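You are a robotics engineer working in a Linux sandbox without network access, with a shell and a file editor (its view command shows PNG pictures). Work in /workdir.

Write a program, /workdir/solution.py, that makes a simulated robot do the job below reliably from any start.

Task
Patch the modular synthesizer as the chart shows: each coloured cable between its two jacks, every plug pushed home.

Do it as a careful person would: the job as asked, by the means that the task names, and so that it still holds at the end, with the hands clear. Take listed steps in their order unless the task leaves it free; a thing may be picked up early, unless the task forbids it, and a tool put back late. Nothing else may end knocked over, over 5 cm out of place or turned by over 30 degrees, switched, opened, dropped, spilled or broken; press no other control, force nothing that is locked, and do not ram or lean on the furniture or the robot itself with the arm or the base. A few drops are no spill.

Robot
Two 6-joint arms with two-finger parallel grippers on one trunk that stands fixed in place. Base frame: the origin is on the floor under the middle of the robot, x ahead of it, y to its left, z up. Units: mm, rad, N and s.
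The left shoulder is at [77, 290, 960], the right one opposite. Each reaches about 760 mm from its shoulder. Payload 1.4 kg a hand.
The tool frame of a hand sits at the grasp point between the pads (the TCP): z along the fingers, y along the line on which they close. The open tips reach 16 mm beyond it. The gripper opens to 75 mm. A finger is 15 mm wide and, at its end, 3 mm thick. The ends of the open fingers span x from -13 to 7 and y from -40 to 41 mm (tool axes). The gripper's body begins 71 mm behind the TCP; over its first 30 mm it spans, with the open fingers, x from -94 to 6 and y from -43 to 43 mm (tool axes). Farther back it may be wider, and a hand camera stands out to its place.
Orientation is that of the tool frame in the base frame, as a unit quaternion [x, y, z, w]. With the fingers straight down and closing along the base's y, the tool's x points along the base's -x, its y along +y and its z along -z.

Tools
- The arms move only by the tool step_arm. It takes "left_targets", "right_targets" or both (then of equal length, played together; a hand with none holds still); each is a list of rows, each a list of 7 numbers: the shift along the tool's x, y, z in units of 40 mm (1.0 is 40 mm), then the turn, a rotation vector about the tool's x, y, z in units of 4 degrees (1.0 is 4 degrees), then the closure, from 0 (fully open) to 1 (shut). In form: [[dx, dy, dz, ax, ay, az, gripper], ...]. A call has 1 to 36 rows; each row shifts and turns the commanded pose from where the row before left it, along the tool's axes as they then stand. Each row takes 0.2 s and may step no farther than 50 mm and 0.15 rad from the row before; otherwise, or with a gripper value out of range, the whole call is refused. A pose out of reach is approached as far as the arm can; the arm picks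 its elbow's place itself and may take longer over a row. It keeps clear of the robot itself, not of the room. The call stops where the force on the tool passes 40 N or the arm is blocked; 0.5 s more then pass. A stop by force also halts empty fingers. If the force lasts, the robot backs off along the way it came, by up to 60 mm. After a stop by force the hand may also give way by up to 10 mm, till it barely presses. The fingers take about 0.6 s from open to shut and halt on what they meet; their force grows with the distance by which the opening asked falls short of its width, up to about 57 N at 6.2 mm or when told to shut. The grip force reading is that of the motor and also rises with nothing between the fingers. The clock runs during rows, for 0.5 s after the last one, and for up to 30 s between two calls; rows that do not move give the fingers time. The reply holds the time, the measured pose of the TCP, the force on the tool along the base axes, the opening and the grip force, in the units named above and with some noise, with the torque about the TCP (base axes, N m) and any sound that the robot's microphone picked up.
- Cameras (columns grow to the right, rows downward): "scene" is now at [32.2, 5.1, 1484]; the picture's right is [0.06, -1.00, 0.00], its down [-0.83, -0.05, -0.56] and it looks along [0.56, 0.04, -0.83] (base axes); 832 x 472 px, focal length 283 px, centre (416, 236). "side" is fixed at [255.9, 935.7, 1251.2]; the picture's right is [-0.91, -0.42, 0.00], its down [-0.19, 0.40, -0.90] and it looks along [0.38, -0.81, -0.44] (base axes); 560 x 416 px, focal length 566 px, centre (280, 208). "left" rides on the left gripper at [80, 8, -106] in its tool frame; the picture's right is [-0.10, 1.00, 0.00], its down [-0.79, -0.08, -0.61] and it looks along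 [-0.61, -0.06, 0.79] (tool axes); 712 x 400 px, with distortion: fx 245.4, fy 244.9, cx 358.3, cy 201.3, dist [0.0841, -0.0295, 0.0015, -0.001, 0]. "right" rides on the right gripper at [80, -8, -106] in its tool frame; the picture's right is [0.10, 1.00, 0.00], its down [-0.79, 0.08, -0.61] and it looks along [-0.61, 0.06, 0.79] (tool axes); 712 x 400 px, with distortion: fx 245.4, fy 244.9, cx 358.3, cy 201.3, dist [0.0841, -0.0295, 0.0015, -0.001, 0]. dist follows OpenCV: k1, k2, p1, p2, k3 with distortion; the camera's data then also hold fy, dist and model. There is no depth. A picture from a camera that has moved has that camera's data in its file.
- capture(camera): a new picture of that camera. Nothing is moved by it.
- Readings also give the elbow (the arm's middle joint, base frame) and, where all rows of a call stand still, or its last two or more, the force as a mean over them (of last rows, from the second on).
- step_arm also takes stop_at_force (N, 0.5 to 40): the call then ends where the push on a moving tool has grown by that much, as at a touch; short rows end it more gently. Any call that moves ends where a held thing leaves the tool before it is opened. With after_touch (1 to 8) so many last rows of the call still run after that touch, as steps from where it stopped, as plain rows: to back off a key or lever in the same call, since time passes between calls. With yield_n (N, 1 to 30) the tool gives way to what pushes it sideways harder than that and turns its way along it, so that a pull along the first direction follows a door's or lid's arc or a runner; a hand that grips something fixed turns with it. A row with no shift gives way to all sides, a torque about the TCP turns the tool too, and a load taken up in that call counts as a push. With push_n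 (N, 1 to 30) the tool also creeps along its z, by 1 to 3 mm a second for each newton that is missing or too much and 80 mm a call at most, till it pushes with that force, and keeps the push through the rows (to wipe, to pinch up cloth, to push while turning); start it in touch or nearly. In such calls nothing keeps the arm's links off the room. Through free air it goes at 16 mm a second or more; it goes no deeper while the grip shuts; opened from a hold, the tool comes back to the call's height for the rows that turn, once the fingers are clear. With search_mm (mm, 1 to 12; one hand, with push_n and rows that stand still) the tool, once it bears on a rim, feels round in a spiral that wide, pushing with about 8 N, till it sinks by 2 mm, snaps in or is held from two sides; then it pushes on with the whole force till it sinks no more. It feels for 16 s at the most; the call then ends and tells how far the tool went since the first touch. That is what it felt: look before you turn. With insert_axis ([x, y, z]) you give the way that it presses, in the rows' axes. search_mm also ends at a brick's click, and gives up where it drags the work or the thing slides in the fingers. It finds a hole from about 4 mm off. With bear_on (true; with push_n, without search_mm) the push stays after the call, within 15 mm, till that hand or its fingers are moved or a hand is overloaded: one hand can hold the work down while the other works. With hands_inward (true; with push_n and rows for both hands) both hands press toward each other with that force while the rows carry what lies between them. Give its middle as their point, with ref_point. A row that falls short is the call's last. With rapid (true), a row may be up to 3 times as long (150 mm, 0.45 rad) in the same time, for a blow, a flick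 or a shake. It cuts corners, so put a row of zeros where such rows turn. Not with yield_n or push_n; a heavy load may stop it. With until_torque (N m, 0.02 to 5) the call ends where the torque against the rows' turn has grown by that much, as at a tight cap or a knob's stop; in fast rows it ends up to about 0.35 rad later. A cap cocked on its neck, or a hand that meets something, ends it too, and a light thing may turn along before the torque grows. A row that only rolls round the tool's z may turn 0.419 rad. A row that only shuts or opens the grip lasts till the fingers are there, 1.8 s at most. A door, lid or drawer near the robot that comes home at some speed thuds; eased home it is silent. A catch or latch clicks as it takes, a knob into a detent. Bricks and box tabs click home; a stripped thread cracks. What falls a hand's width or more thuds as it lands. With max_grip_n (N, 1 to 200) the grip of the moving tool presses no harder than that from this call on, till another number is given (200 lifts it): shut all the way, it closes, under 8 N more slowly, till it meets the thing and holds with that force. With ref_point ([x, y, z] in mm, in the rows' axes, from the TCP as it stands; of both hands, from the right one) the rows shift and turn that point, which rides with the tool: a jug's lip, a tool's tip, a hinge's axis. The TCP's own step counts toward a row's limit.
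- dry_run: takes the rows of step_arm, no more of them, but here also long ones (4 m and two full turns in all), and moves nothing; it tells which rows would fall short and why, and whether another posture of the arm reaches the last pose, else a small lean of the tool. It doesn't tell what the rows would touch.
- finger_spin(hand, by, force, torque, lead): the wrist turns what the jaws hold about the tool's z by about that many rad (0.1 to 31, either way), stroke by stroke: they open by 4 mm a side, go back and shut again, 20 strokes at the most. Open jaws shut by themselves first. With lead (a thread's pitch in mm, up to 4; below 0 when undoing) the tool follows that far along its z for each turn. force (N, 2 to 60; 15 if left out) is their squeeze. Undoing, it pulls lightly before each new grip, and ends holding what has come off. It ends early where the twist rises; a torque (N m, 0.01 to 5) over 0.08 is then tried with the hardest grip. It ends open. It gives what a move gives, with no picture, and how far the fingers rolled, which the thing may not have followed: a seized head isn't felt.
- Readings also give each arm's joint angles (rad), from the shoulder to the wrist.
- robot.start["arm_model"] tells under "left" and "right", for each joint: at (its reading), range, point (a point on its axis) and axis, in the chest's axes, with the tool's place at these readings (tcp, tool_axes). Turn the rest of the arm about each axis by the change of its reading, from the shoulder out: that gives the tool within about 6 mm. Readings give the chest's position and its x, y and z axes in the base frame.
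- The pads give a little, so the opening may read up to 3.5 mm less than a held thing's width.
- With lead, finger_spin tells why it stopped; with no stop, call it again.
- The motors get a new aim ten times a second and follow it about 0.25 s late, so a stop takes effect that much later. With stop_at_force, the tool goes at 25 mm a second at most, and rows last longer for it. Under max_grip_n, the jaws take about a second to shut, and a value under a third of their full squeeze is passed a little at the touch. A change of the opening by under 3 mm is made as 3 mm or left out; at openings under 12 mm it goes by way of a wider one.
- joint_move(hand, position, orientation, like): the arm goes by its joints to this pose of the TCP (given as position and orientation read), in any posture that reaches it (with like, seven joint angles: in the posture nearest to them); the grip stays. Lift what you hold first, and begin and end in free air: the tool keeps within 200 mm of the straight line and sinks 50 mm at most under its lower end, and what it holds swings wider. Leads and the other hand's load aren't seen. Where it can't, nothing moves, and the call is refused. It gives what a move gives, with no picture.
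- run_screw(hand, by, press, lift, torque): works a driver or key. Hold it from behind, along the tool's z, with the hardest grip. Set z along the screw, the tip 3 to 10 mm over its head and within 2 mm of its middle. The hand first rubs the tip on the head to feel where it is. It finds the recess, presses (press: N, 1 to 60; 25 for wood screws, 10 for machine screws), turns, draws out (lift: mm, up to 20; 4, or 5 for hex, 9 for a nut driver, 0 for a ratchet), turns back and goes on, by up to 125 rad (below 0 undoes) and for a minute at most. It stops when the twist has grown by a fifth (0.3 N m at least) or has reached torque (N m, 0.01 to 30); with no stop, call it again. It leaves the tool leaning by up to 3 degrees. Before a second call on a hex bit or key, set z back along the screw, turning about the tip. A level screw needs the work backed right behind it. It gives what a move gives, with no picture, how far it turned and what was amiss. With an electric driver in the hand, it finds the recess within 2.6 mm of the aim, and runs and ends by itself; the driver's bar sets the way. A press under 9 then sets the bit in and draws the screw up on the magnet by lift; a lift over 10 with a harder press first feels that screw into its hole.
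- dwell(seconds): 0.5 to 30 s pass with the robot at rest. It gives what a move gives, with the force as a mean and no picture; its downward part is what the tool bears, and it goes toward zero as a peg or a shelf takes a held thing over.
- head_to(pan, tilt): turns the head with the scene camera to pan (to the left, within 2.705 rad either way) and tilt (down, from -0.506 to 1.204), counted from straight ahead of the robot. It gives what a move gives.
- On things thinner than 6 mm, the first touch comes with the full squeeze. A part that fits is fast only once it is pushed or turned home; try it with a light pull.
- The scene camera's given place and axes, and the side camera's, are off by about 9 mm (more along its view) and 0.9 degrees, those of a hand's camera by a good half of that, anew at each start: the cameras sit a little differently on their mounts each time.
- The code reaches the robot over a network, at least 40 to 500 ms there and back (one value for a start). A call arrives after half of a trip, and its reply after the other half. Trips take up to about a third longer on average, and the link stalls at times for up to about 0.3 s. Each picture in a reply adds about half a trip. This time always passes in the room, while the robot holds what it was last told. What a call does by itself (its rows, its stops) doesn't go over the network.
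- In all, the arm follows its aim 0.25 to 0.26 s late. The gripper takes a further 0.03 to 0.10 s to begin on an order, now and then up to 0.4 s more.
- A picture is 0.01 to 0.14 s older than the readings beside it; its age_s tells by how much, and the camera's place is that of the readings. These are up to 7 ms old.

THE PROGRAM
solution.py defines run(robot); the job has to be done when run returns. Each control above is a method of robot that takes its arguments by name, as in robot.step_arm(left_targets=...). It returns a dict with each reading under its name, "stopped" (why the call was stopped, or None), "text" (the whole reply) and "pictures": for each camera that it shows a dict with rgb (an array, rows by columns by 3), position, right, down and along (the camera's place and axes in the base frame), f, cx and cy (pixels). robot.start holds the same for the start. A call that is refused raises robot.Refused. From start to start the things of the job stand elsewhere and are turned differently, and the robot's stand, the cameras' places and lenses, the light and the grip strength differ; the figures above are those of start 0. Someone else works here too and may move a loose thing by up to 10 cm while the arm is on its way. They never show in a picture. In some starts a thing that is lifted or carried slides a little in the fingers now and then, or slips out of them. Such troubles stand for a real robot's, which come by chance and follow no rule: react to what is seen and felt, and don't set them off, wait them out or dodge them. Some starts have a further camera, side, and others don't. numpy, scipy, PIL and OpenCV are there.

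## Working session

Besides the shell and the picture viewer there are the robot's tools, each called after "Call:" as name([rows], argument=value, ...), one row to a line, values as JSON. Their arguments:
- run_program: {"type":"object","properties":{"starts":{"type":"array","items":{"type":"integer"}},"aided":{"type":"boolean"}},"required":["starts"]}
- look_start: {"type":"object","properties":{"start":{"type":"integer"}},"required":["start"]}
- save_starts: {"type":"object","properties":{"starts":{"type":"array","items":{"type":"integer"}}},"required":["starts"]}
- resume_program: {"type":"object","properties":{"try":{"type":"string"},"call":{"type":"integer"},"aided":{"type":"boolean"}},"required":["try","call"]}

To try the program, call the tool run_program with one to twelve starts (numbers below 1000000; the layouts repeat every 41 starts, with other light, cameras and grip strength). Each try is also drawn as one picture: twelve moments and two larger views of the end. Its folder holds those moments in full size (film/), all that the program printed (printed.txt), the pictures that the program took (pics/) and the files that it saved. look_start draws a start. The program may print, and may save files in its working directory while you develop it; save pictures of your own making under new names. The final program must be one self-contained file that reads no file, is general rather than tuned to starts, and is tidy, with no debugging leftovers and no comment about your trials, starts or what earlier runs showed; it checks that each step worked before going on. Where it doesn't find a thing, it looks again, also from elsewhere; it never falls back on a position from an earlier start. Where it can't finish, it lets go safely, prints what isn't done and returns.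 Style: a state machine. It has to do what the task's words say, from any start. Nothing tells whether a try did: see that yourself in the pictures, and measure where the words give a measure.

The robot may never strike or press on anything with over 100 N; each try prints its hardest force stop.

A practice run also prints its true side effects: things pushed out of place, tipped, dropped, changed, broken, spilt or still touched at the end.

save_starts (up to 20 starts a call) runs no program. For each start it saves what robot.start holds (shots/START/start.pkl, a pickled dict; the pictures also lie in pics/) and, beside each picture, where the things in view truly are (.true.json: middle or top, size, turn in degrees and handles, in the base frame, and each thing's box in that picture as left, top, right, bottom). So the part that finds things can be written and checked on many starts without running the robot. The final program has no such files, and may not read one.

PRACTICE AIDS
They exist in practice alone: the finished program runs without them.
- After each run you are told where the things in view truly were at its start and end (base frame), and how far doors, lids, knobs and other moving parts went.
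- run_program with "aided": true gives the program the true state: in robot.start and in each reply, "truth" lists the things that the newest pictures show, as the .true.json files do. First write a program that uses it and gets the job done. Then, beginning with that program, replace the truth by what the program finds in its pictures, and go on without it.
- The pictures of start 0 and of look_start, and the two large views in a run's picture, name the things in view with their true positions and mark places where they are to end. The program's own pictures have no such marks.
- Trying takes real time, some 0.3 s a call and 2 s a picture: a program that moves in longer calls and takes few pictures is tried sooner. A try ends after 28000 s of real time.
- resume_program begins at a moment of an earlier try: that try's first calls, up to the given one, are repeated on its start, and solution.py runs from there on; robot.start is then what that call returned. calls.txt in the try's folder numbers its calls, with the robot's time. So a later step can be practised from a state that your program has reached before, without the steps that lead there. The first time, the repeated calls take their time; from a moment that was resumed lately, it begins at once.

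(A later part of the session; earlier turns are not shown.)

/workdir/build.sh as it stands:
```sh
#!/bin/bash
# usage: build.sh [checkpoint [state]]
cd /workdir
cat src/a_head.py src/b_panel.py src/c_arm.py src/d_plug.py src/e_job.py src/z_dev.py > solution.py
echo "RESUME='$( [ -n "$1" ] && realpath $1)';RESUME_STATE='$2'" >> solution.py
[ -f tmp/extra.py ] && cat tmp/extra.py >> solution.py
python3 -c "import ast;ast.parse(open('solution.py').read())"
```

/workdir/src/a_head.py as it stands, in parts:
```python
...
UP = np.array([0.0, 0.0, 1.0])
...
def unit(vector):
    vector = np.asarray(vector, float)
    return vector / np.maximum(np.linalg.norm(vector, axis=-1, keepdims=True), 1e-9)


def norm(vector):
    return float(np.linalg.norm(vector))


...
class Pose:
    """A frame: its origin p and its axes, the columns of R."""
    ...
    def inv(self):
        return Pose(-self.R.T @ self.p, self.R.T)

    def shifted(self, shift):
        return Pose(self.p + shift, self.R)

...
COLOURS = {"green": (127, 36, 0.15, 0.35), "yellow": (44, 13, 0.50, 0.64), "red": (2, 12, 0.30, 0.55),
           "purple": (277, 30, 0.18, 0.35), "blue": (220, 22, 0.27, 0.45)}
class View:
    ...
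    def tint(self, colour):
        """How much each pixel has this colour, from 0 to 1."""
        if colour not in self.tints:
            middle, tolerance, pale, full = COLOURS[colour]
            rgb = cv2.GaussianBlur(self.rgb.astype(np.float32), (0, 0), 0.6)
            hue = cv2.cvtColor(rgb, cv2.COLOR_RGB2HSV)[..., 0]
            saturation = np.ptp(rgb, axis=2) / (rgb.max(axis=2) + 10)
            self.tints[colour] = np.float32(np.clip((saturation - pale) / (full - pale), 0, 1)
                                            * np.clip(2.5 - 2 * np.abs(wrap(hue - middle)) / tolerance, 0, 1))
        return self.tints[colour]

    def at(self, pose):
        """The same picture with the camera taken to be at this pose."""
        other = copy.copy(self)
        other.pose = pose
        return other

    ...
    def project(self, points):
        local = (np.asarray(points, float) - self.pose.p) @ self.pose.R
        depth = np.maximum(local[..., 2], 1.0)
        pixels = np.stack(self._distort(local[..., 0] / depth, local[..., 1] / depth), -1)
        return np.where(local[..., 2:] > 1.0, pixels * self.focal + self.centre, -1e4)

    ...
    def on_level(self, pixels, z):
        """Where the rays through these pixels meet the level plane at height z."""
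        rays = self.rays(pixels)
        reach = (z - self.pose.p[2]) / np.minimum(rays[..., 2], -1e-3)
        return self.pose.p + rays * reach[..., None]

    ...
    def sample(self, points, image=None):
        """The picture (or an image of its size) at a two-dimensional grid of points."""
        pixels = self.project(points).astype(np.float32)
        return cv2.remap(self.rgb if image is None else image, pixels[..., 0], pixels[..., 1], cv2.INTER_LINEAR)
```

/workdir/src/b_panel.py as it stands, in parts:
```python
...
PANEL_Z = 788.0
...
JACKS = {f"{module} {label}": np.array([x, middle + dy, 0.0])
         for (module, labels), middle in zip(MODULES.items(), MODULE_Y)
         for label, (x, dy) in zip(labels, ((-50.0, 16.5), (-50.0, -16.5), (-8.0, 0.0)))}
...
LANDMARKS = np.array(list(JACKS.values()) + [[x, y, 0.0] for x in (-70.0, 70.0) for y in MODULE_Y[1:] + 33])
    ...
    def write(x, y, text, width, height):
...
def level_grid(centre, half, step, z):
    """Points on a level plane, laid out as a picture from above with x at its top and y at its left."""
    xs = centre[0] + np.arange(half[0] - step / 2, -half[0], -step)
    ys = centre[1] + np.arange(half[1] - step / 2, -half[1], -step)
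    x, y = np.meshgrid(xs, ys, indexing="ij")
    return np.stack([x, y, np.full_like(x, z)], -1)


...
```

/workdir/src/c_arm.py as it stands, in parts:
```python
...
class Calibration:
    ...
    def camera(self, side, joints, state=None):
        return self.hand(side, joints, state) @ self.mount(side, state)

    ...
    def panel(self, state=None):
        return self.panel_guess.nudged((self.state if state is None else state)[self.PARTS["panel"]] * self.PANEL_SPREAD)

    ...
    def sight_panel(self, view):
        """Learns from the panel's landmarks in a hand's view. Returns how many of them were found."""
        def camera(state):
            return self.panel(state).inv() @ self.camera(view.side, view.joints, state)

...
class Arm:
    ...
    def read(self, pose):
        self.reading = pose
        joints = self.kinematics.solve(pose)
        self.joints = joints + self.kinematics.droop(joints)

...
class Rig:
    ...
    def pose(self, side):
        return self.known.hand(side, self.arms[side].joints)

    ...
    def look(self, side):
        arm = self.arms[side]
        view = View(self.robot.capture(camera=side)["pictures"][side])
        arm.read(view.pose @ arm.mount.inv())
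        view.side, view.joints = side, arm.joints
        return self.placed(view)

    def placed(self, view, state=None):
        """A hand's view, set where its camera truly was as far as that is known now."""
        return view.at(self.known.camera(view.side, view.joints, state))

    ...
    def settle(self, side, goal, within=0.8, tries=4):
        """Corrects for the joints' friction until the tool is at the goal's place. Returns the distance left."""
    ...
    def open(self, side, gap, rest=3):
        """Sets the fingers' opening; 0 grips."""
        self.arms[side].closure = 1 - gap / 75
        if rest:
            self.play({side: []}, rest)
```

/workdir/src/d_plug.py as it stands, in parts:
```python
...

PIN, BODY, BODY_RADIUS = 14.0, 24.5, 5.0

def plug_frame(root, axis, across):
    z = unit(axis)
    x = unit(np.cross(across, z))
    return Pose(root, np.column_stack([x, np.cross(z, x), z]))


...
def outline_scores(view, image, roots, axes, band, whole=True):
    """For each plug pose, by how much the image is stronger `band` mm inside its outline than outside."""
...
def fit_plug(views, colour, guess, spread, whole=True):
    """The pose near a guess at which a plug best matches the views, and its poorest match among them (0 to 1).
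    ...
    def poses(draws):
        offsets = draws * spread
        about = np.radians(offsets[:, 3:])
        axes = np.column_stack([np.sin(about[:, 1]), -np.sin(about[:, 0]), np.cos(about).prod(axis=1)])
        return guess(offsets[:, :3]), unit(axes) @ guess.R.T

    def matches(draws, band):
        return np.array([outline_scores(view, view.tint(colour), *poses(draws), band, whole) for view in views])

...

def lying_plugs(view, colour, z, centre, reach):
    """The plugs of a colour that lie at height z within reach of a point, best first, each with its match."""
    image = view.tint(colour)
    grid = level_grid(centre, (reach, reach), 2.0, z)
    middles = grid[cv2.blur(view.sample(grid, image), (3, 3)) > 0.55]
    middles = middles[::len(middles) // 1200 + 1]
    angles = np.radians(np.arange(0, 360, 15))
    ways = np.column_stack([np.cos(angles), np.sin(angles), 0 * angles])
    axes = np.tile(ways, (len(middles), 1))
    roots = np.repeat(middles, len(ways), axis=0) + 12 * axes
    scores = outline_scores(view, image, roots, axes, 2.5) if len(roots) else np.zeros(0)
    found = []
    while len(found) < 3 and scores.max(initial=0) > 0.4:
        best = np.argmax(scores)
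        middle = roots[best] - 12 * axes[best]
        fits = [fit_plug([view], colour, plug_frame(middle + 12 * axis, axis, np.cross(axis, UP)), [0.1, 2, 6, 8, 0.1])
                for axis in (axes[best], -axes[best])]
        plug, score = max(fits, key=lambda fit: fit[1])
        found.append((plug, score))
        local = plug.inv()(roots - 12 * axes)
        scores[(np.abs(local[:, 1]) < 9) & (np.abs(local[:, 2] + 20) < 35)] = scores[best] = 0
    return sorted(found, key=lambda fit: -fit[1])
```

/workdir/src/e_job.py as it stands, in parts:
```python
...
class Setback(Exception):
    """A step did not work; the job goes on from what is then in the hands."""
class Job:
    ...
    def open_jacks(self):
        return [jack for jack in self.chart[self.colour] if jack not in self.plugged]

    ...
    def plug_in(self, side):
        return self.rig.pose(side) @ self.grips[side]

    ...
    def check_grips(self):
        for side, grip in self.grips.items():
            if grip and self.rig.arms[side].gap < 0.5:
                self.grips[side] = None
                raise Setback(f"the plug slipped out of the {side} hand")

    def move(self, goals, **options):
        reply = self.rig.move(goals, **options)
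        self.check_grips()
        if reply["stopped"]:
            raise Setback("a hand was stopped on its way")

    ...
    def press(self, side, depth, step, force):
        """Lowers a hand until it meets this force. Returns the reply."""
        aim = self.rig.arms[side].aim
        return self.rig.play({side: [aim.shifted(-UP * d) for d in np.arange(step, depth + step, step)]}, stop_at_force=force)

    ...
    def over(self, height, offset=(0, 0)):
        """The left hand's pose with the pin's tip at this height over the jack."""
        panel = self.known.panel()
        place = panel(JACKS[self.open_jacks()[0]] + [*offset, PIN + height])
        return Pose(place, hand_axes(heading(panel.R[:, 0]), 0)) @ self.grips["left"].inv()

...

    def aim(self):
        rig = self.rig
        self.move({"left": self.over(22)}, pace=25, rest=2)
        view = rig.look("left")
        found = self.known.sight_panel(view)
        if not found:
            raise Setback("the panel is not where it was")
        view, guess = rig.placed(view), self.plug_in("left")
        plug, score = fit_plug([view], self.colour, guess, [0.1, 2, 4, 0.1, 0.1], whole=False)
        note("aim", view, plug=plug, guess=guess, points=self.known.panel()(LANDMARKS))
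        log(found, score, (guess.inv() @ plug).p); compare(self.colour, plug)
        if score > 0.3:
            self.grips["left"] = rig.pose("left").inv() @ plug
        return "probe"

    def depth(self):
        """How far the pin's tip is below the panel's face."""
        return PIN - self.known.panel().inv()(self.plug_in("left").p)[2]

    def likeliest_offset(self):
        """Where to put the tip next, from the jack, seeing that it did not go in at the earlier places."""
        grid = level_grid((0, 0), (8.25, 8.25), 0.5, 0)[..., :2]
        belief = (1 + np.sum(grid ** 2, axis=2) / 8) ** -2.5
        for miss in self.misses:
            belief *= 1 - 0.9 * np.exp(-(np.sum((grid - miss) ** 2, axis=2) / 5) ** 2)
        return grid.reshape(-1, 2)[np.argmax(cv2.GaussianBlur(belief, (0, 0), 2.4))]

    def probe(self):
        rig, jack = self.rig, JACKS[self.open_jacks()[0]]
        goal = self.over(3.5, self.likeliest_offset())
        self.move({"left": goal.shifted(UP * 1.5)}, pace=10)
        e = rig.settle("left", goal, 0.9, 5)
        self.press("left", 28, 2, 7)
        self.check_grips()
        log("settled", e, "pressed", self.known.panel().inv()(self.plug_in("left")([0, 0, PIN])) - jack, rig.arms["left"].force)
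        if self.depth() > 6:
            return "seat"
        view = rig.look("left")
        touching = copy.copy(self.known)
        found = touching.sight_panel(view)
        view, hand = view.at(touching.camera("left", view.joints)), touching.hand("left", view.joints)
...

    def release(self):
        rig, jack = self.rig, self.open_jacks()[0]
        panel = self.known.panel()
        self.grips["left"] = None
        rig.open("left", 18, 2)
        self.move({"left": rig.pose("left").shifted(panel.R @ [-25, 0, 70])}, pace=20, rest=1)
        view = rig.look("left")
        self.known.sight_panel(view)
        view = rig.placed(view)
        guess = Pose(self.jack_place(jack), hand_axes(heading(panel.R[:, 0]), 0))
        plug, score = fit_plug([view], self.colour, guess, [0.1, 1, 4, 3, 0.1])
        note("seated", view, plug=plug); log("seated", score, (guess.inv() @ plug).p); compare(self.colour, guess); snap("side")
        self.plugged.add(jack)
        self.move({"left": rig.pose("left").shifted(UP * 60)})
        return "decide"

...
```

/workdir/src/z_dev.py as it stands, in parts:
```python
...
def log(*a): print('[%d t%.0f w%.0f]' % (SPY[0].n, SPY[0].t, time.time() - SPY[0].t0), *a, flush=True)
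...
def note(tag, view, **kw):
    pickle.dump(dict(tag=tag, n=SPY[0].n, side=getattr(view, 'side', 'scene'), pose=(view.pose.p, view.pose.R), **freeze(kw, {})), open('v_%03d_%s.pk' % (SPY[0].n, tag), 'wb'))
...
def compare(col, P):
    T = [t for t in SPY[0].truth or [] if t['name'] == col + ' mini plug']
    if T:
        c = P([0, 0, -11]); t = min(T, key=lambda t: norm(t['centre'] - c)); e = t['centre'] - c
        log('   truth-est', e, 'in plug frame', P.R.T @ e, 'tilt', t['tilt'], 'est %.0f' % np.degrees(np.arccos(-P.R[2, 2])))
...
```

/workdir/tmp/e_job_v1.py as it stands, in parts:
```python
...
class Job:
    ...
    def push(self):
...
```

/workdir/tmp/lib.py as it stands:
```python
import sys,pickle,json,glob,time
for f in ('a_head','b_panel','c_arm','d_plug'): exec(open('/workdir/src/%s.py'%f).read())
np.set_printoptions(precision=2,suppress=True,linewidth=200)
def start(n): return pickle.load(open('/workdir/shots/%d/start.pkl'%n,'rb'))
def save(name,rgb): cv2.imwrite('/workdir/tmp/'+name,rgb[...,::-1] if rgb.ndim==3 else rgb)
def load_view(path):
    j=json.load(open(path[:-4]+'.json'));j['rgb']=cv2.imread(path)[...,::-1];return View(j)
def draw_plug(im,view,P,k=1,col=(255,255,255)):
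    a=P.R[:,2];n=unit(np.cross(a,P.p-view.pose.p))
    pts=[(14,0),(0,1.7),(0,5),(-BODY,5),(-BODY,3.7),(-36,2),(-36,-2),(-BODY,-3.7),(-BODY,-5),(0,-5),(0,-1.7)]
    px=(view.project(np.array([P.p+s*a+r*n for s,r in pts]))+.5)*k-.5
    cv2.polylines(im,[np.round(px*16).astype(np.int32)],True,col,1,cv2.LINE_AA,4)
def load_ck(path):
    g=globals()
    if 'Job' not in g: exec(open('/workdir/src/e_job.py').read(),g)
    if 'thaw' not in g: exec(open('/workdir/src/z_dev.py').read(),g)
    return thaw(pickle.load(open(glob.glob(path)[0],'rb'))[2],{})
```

View /workdir/tmp/a.png

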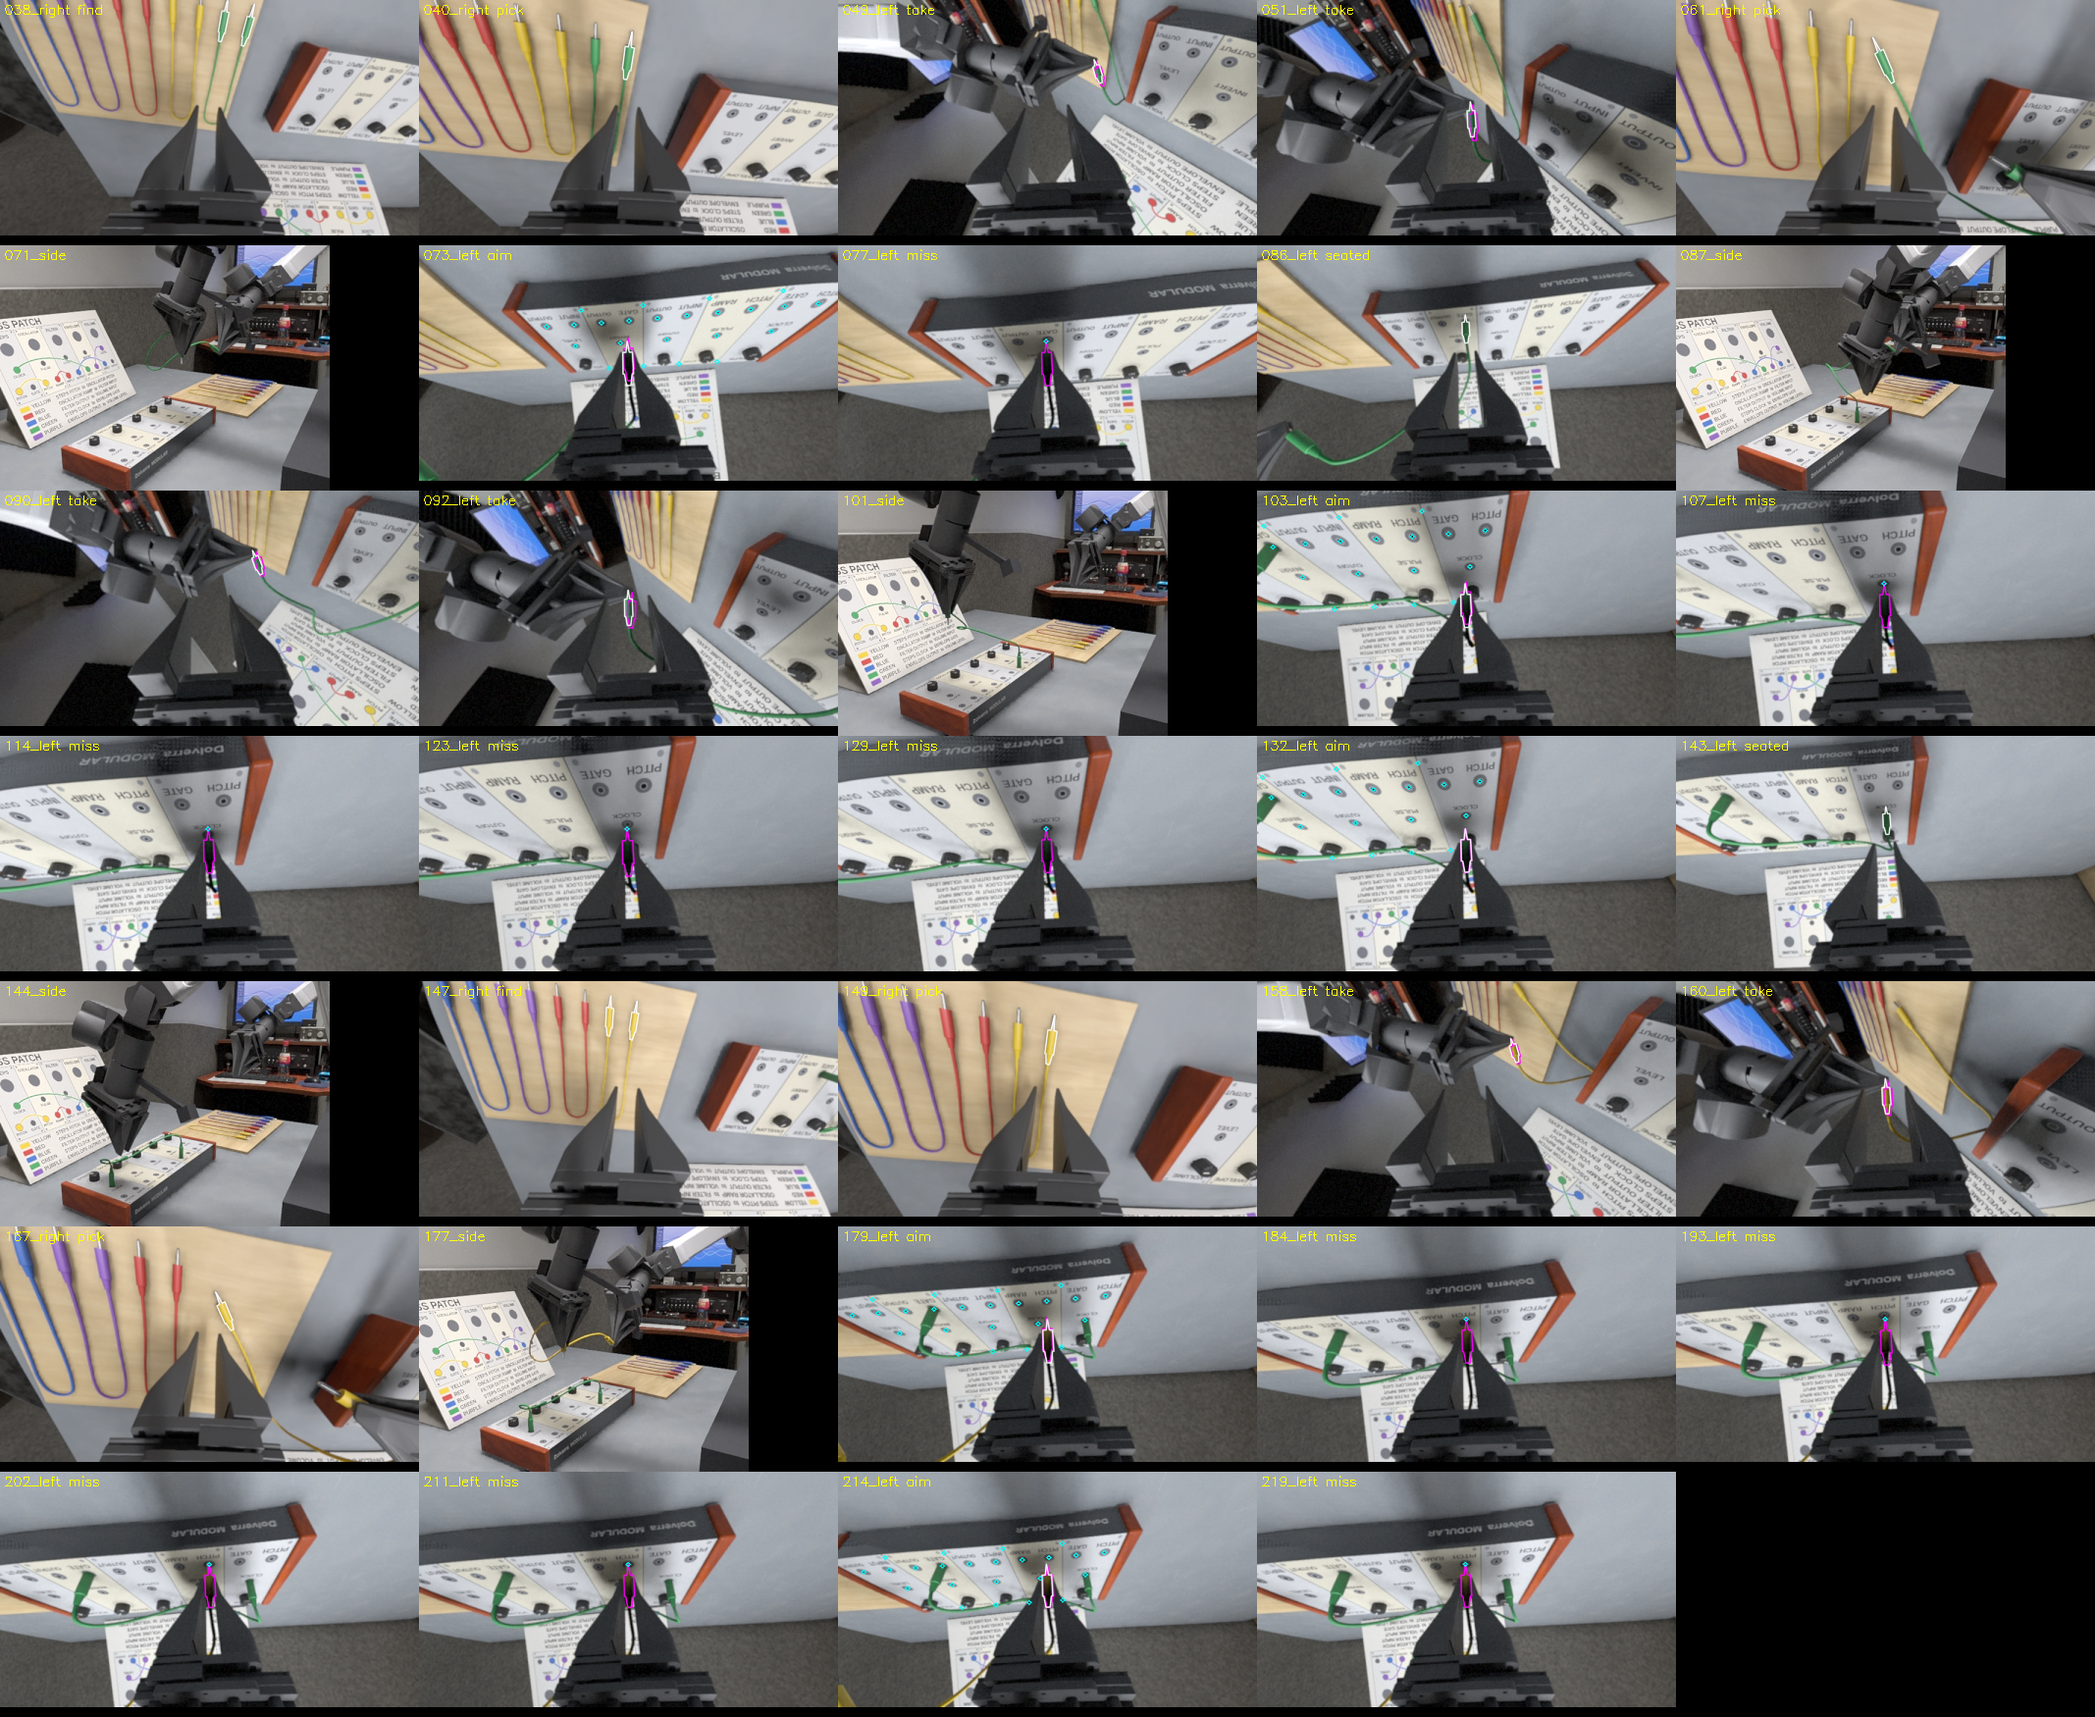

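```bash
cd /workdir && N=1 G=0.7 python3 tmp/show.py 20 36 290 4 8 aim 330,150,380,205 && cp tmp/a.png tmp/b.png;  G=0.7 python3 tmp/show.py 20 36 290 4 8 aim 330,150,380,205; python3 -c "
import cv2,numpy as np
cv2.imwrite('/workdir/tmp/a.png',np.vstack([cv2.imread('/workdir/tmp/b.png'),cv2.imread('/workdir/tmp/a.png')]))"
```

```text
7 (880, 1600, 3)
7 (880, 1600, 3)
```

View /workdir/tmp/a.png

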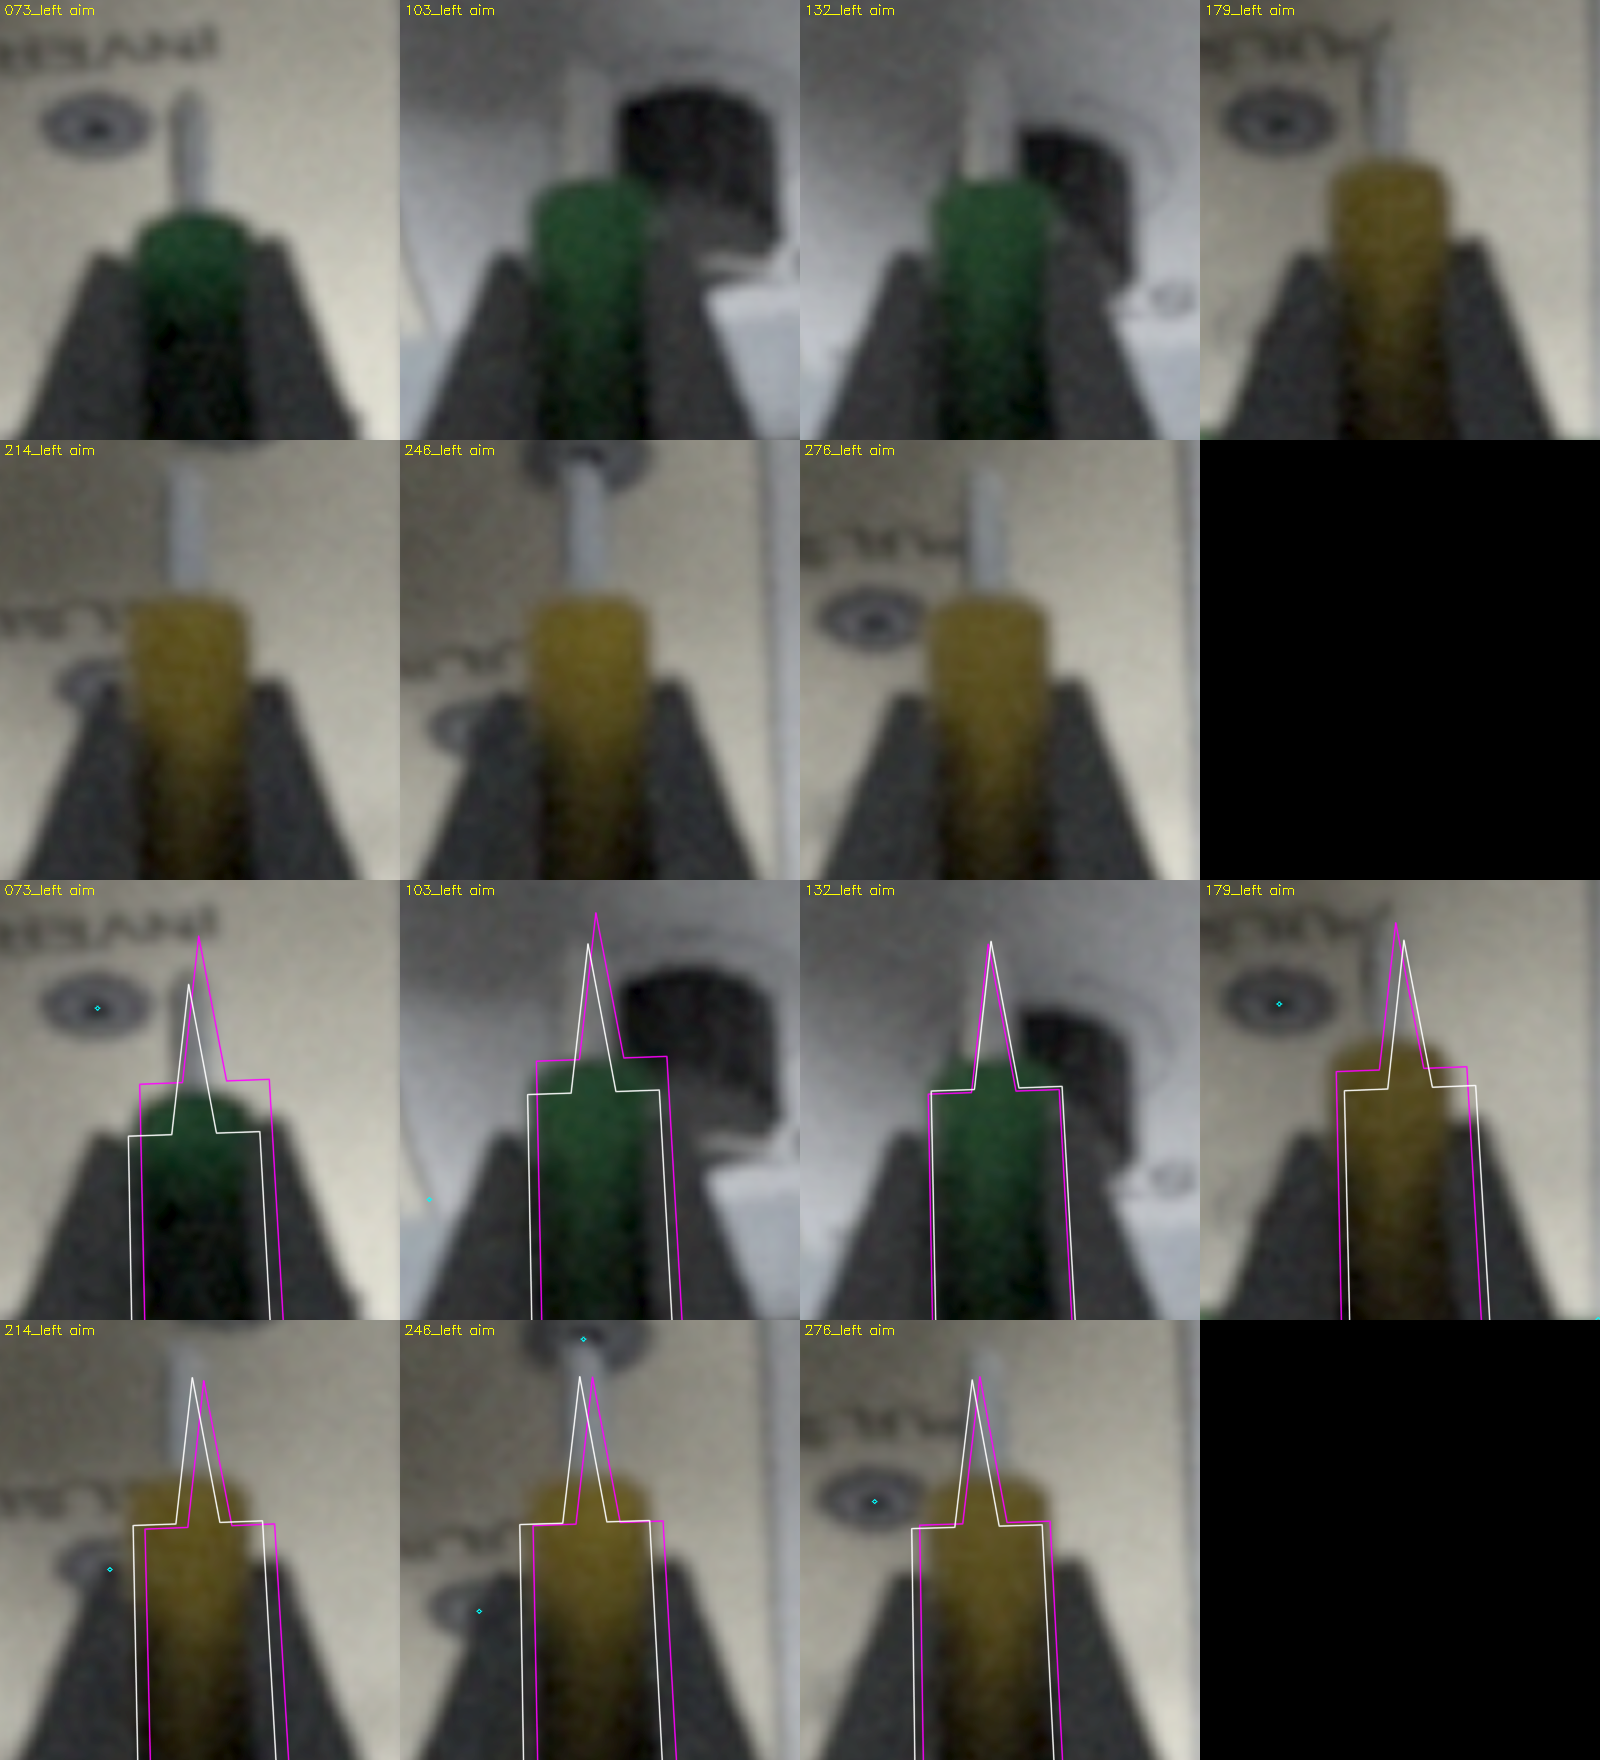

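```bash
cd /workdir && python3 - <<'EOF'
p='/workdir/src/a_head.py';s=open(p).read()
s=s.replace('''        return self.tints[colour]
''','''        return self.tints[colour]

    def chroma(self, colour):
        """How far each pixel is from grey toward this colour. Blur does not shift this image's edges."""
        toward = unit(np.cos(np.radians(COLOURS[colour][0] - np.array([0, 120, 240]))))
        return cv2.GaussianBlur(np.float32(self.rgb @ toward), (0, 0), 0.6)
''')
open(p,'w').write(s)
p='/workdir/src/d_plug.py';s=open(p).read()
a=s.index('    def matches(draws');b=s.index('def lying_plugs')
s=s[:a]+'''    def matches(images, draws, band):
        return np.array([outline_scores(view, image, *poses(draws), band, whole) for view, image in zip(views, images)])

    def scaled_chroma(view, draws):
        roots, axes = poses(draws)
        image = view.chroma(colour)
        return image / max(np.percentile(view.sample((roots - 3 * axes)[None], image), 70), 4.0)

    random, tints = np.random.default_rng(0), [view.tint(colour) for view in views]
    images, draws = tints, 1.3 * random.normal(size=(4000, 5))
    for band, kept in ((2.5, 100), (2.0, 60), (1.6, 60), (1.5, 60), (1.0, 60), (1.0, 80)):
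        best = draws[np.argsort(0.01 * np.sum(draws ** 2, axis=1) - matches(images, draws, band).sum(axis=0))[:kept]]
        if band == 1.6:
            best = best[np.linalg.norm(best - best[0], axis=1) < 2]
            images = [scaled_chroma(view, best) for view in views]
        jitter = np.minimum(0.3, 0.25 * band * np.array([1, 1, 1, 3, 3]) / spread)
        draws = best[random.integers(len(best), size=1200)] + jitter * random.normal(size=(1200, 5))
    draw = best.mean(axis=0, keepdims=True)
    roots, axes = poses(draw)
    return plug_frame(roots[0], axes[0], guess.R[:, 1]), float(matches(tints, draw, 2.2).min())


'''+s[b:]
open(p,'w').write(s)
EOF
cat > tmp/refit.py <<'EOF'
exec(open('/workdir/tmp/lib.py').read())
import os
def thaw(o,memo):
    if isinstance(o,tuple) and o and isinstance(o[0],str):
        if o[0]=='@ref': return memo[o[1]]
        if o[0]=='@obj': memo[o[1]]=Pose(o[3]['p'],o[3]['R']);return memo[o[1]]
    if isinstance(o,dict): return {k:thaw(v,memo) for k,v in o.items()}
    if isinstance(o,list): return [thaw(v,memo) for v in o]
    return o
def noted(run,tag):
    run=glob.glob('/workdir/runs/%03d_*'%run)[0]
    for g in sorted(glob.glob(run+'/v_*_%s.pk'%tag)):
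        d=thaw(pickle.load(open(g,'rb')),{});f=glob.glob(run+'/p_%03d_*.png'%d['n'])
        if f: yield d,load_view(f[0]).at(Pose(*d['pose']))
def grid(ims,cols):
    h=max(i.shape[0] for i in ims);w=max(i.shape[1] for i in ims);M=np.zeros((-(-len(ims)//cols)*h,cols*w,3),np.uint8)
    for j,i in enumerate(ims): M[j//cols*h:j//cols*h+i.shape[0],j%cols*w:j%cols*w+i.shape[1]]=i
    save('a.png',M)
def zoom(v,P,k=8,half=(25,30),at=0,plugs=None):
    im=cv2.resize(v.rgb,None,fx=k,fy=k,interpolation=cv2.INTER_CUBIC);im=(255*(im/255.)**.7).astype(np.uint8)
    for Q in plugs or [P]: draw_plug(im,v,Q,k)
    c=(v.project(P([0,0,at]))*k).astype(int);return im[max(c[1]-half[1]*k,0):c[1]+half[1]*k,max(c[0]-half[0]*k,0):c[0]+half[0]*k]
if __name__=='__main__':
    ims=[]
    for d,v in noted(20,'aim'):
        col='green' if d['n']<150 else 'yellow'
        t=time.time();P,s=fit_plug([v],col,d['guess'],[0.1,2,4,.1,.1],False);print(d['n'],(d['plug'].inv()@P).p,s,time.time()-t);ims.append(zoom(v,P))
    for tag in ('pick','seated'):
      for d,v in noted(20,tag):
        col='green' if d['n']<146 else 'yellow'
        P,s=fit_plug([v],col,d['plug'],[0.1,2,4,8,.1]);print(d['n'],(d['plug'].inv()@P).p,s);ims.append(zoom(v,P,5,(40,48),-12))
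    grid(ims,5)
EOF
python3 tmp/refit.py
```

```text
73 [ 0.01 -0.31  0.8 ] 0.9913361072540283 0.10633277893066406
103 [0.   0.05 0.14] 0.9999629855155945 0.0901179313659668
132 [ 0.01 -0.27 -0.01] 1.0 0.09549784660339355
179 [ 0.   -1.73  1.51] 0.7152493000030518 0.10041451454162598
214 [ 0.   -0.96  1.46] 0.8850681781768799 0.09804868698120117
246 [0.   0.19 1.31] 0.9794211387634277 0.09358382225036621
276 [0.01 0.59 1.54] 0.8060234189033508 0.09679675102233887
40 [ 0.    0.33 -0.08] 1.0
61 [-0.   -0.07  0.12] 1.0
149 [-0.01  0.27  0.49] 0.9964732527732849
167 [ 0.    0.01 -0.35] 0.9886069893836975
86 [ 0.   -0.09 -0.73] 0.9964892864227295
143 [-0.    0.31  0.1 ] 0.9974307417869568
```

View /workdir/tmp/a.png

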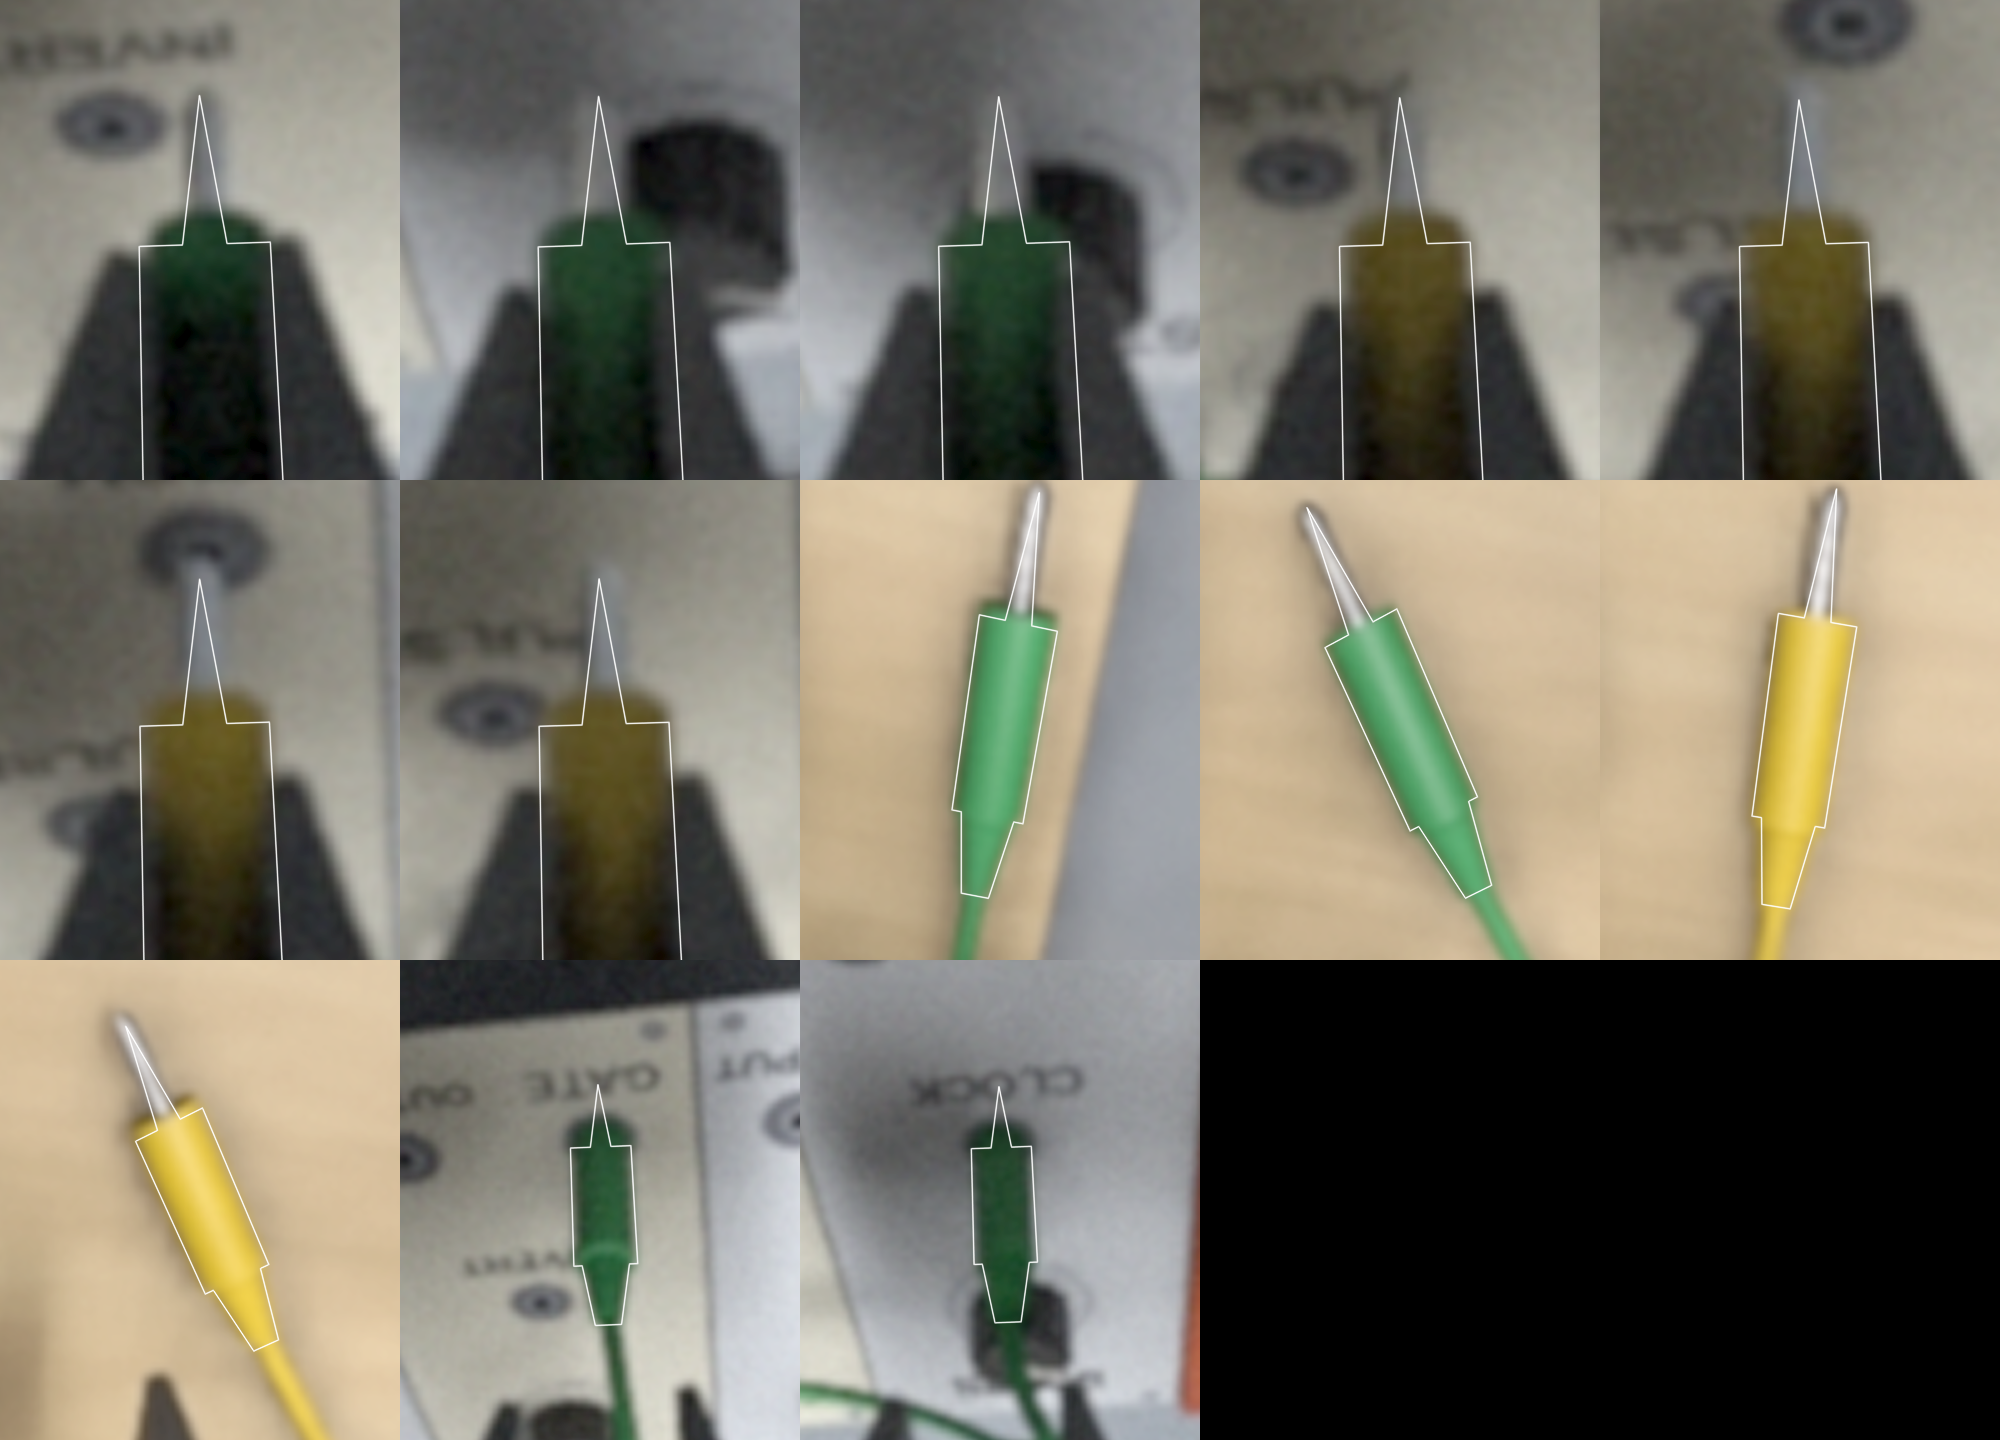

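```bash
cd /workdir && python3 - <<'EOF'
p='/workdir/src/d_plug.py';s=open(p).read()
s=s.replace("14.0, 24.5, 5.0","14.0, 24.5, 4.75");open(p,'w').write(s)
p='/workdir/src/e_job.py';s=open(p).read()
a=s.index('    def aim(self)');b=s.index('    def release(self)')
s=s[:a]+'''    def aim(self):
        """Measures the panel and the plug's front end in one picture, from over a bare spot beside the jack."""
        rig, jack = self.rig, JACKS[self.open_jacks()[0]]
        crowd = sum(np.sign(JACKS[other][1] - jack[1]) for other in self.plugged if norm(JACKS[other] - jack) < 40)
        self.move({"left": self.over(18, (0, -6 if crowd > 0 else 6))}, pace=25, rest=2)
        view = rig.look("left")
        found = self.known.sight_panel(view)
        if not found:
            raise Setback("the panel is not where it was")
        view, guess = rig.placed(view), self.plug_in("left")
        plug, score = fit_plug([view], self.colour, guess, [0.1, 2, 4, 0.1, 0.1], whole=False)
        note("aim", view, plug=plug, guess=guess, points=self.known.panel()(LANDMARKS))
        log(found, score, (guess.inv() @ plug).p); compare(self.colour, plug)
        if score > 0.3:
            self.grips["left"] = rig.pose("left").inv() @ plug
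        rig.settle("left", self.over(15, (0, -6 if crowd > 0 else 6)), 2.0, 2)
        return "touch"

    def tip(self, known=None):
        """Where the pin's tip is from the jack, in the panel's axes."""
        known = known or self.known
        plug = known.panel().inv() @ known.hand("left", self.rig.arms["left"].joints) @ self.grips["left"]
        return plug([0, 0, PIN]) - JACKS[self.open_jacks()[0]]

    def look_in_touch(self):
        """A view while the pin bears on the panel, and the calibration as it is under that load."""
        view, loaded = self.rig.look("left"), copy.copy(self.known)
        found = loaded.sight_panel(view)
        log("found", found, "moved", self.tip(loaded) - self.tip())
        return view.at(loaded.camera("left", view.joints)), loaded

    def touch(self):
        """Sets the pin's tip on the panel. That tells how far it is along the camera's line of sight to it."""
        for force in (6, 8):
            self.press("left", 40, 2.5, force)
            if self.tip()[2] < 4:
                break
        self.check_grips()
        view, loaded = self.look_in_touch()
        hand = loaded.hand("left", view.joints)
        tip = (hand @ self.grips["left"])([0, 0, PIN])
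        spot = view.on_level(view.project(tip), PANEL_Z)
        note("touch", view, guess=hand @ self.grips["left"], points=[spot])
        self.grips["left"] = self.grips["left"].shifted(hand.R.T @ (spot - tip))
        log("TOUCH", spot - tip, self.tip(loaded)); compare(self.colour, hand @ self.grips["left"])
        return "probe"

    def likeliest_offset(self):
        """Where to put the tip next, from the jack, seeing that it did not go in at the earlier places."""
        grid = level_grid((0, 0), (8.25, 8.25), 0.5, 0)[..., :2]
        belief = (1 + np.sum((grid / [3.2, 1.6]) ** 2, axis=2)) ** -2.5
        for miss in self.misses:
            belief *= 1 - 0.9 * np.exp(-(np.sum((grid - miss) ** 2, axis=2) / 4) ** 2)
        return grid.reshape(-1, 2)[np.argmax(cv2.GaussianBlur(belief, (0, 0), 2.0))]

    def probe(self):
        """Tries the pin at the likeliest place with a light push."""
        rig, offset = self.rig, self.likeliest_offset()
        self.move({"left": rig.pose("left").shifted(UP * (6 - self.tip()[2]))}, pace=10)
        self.move({"left": self.over(5, offset)}, pace=10)
        e = rig.settle("left", self.over(3.5, offset), 0.9, 5)
        before = self.tip()
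        self.press("left", 28, 2, 7)
        self.check_grips()
        log("aimed", offset, "at", before, "pressed", self.tip(), rig.arms["left"].force)
        if self.tip()[2] < -2.5:
            view, loaded = self.look_in_touch(); log("HIT", self.tip(loaded))
            return "seat"
        view, loaded = self.look_in_touch()
        self.misses.append(self.tip(loaded)[:2])
        note("miss", view, guess=loaded.hand("left", view.joints) @ self.grips["left"])
        log("MISS", self.tip(loaded)); compare(self.colour, loaded.hand("left", view.joints) @ self.grips["left"])
        if len(self.misses) > 15:
            raise Setback("the pin does not find the jack")
        if len(self.misses) % 6:
            return "probe"
        self.move({"left": rig.pose("left").shifted(UP * 12)}, pace=10)
        return "aim"

    def seat(self):
        for force in (17, 25):
            reply = self.press("left", 30, 1.5, force)
            log("seat", self.tip(), self.rig.arms["left"].force); compare(self.colour, self.plug_in("left"))
            if "snap" in reply["text"] or self.tip()[2] < -12.5:
                return "release"
        raise Setback("the plug does not go home")

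'''+s[b:]
open(p,'w').write(s)
EOF
./build.sh runs/020_start3/ck_071*; ls runs/020_start3/ck_07*
```

```text
runs/020_start3/ck_071_aim.pk
runs/020_start3/ck_073_probe.pk
runs/020_start3/ck_078_probe.pk
```

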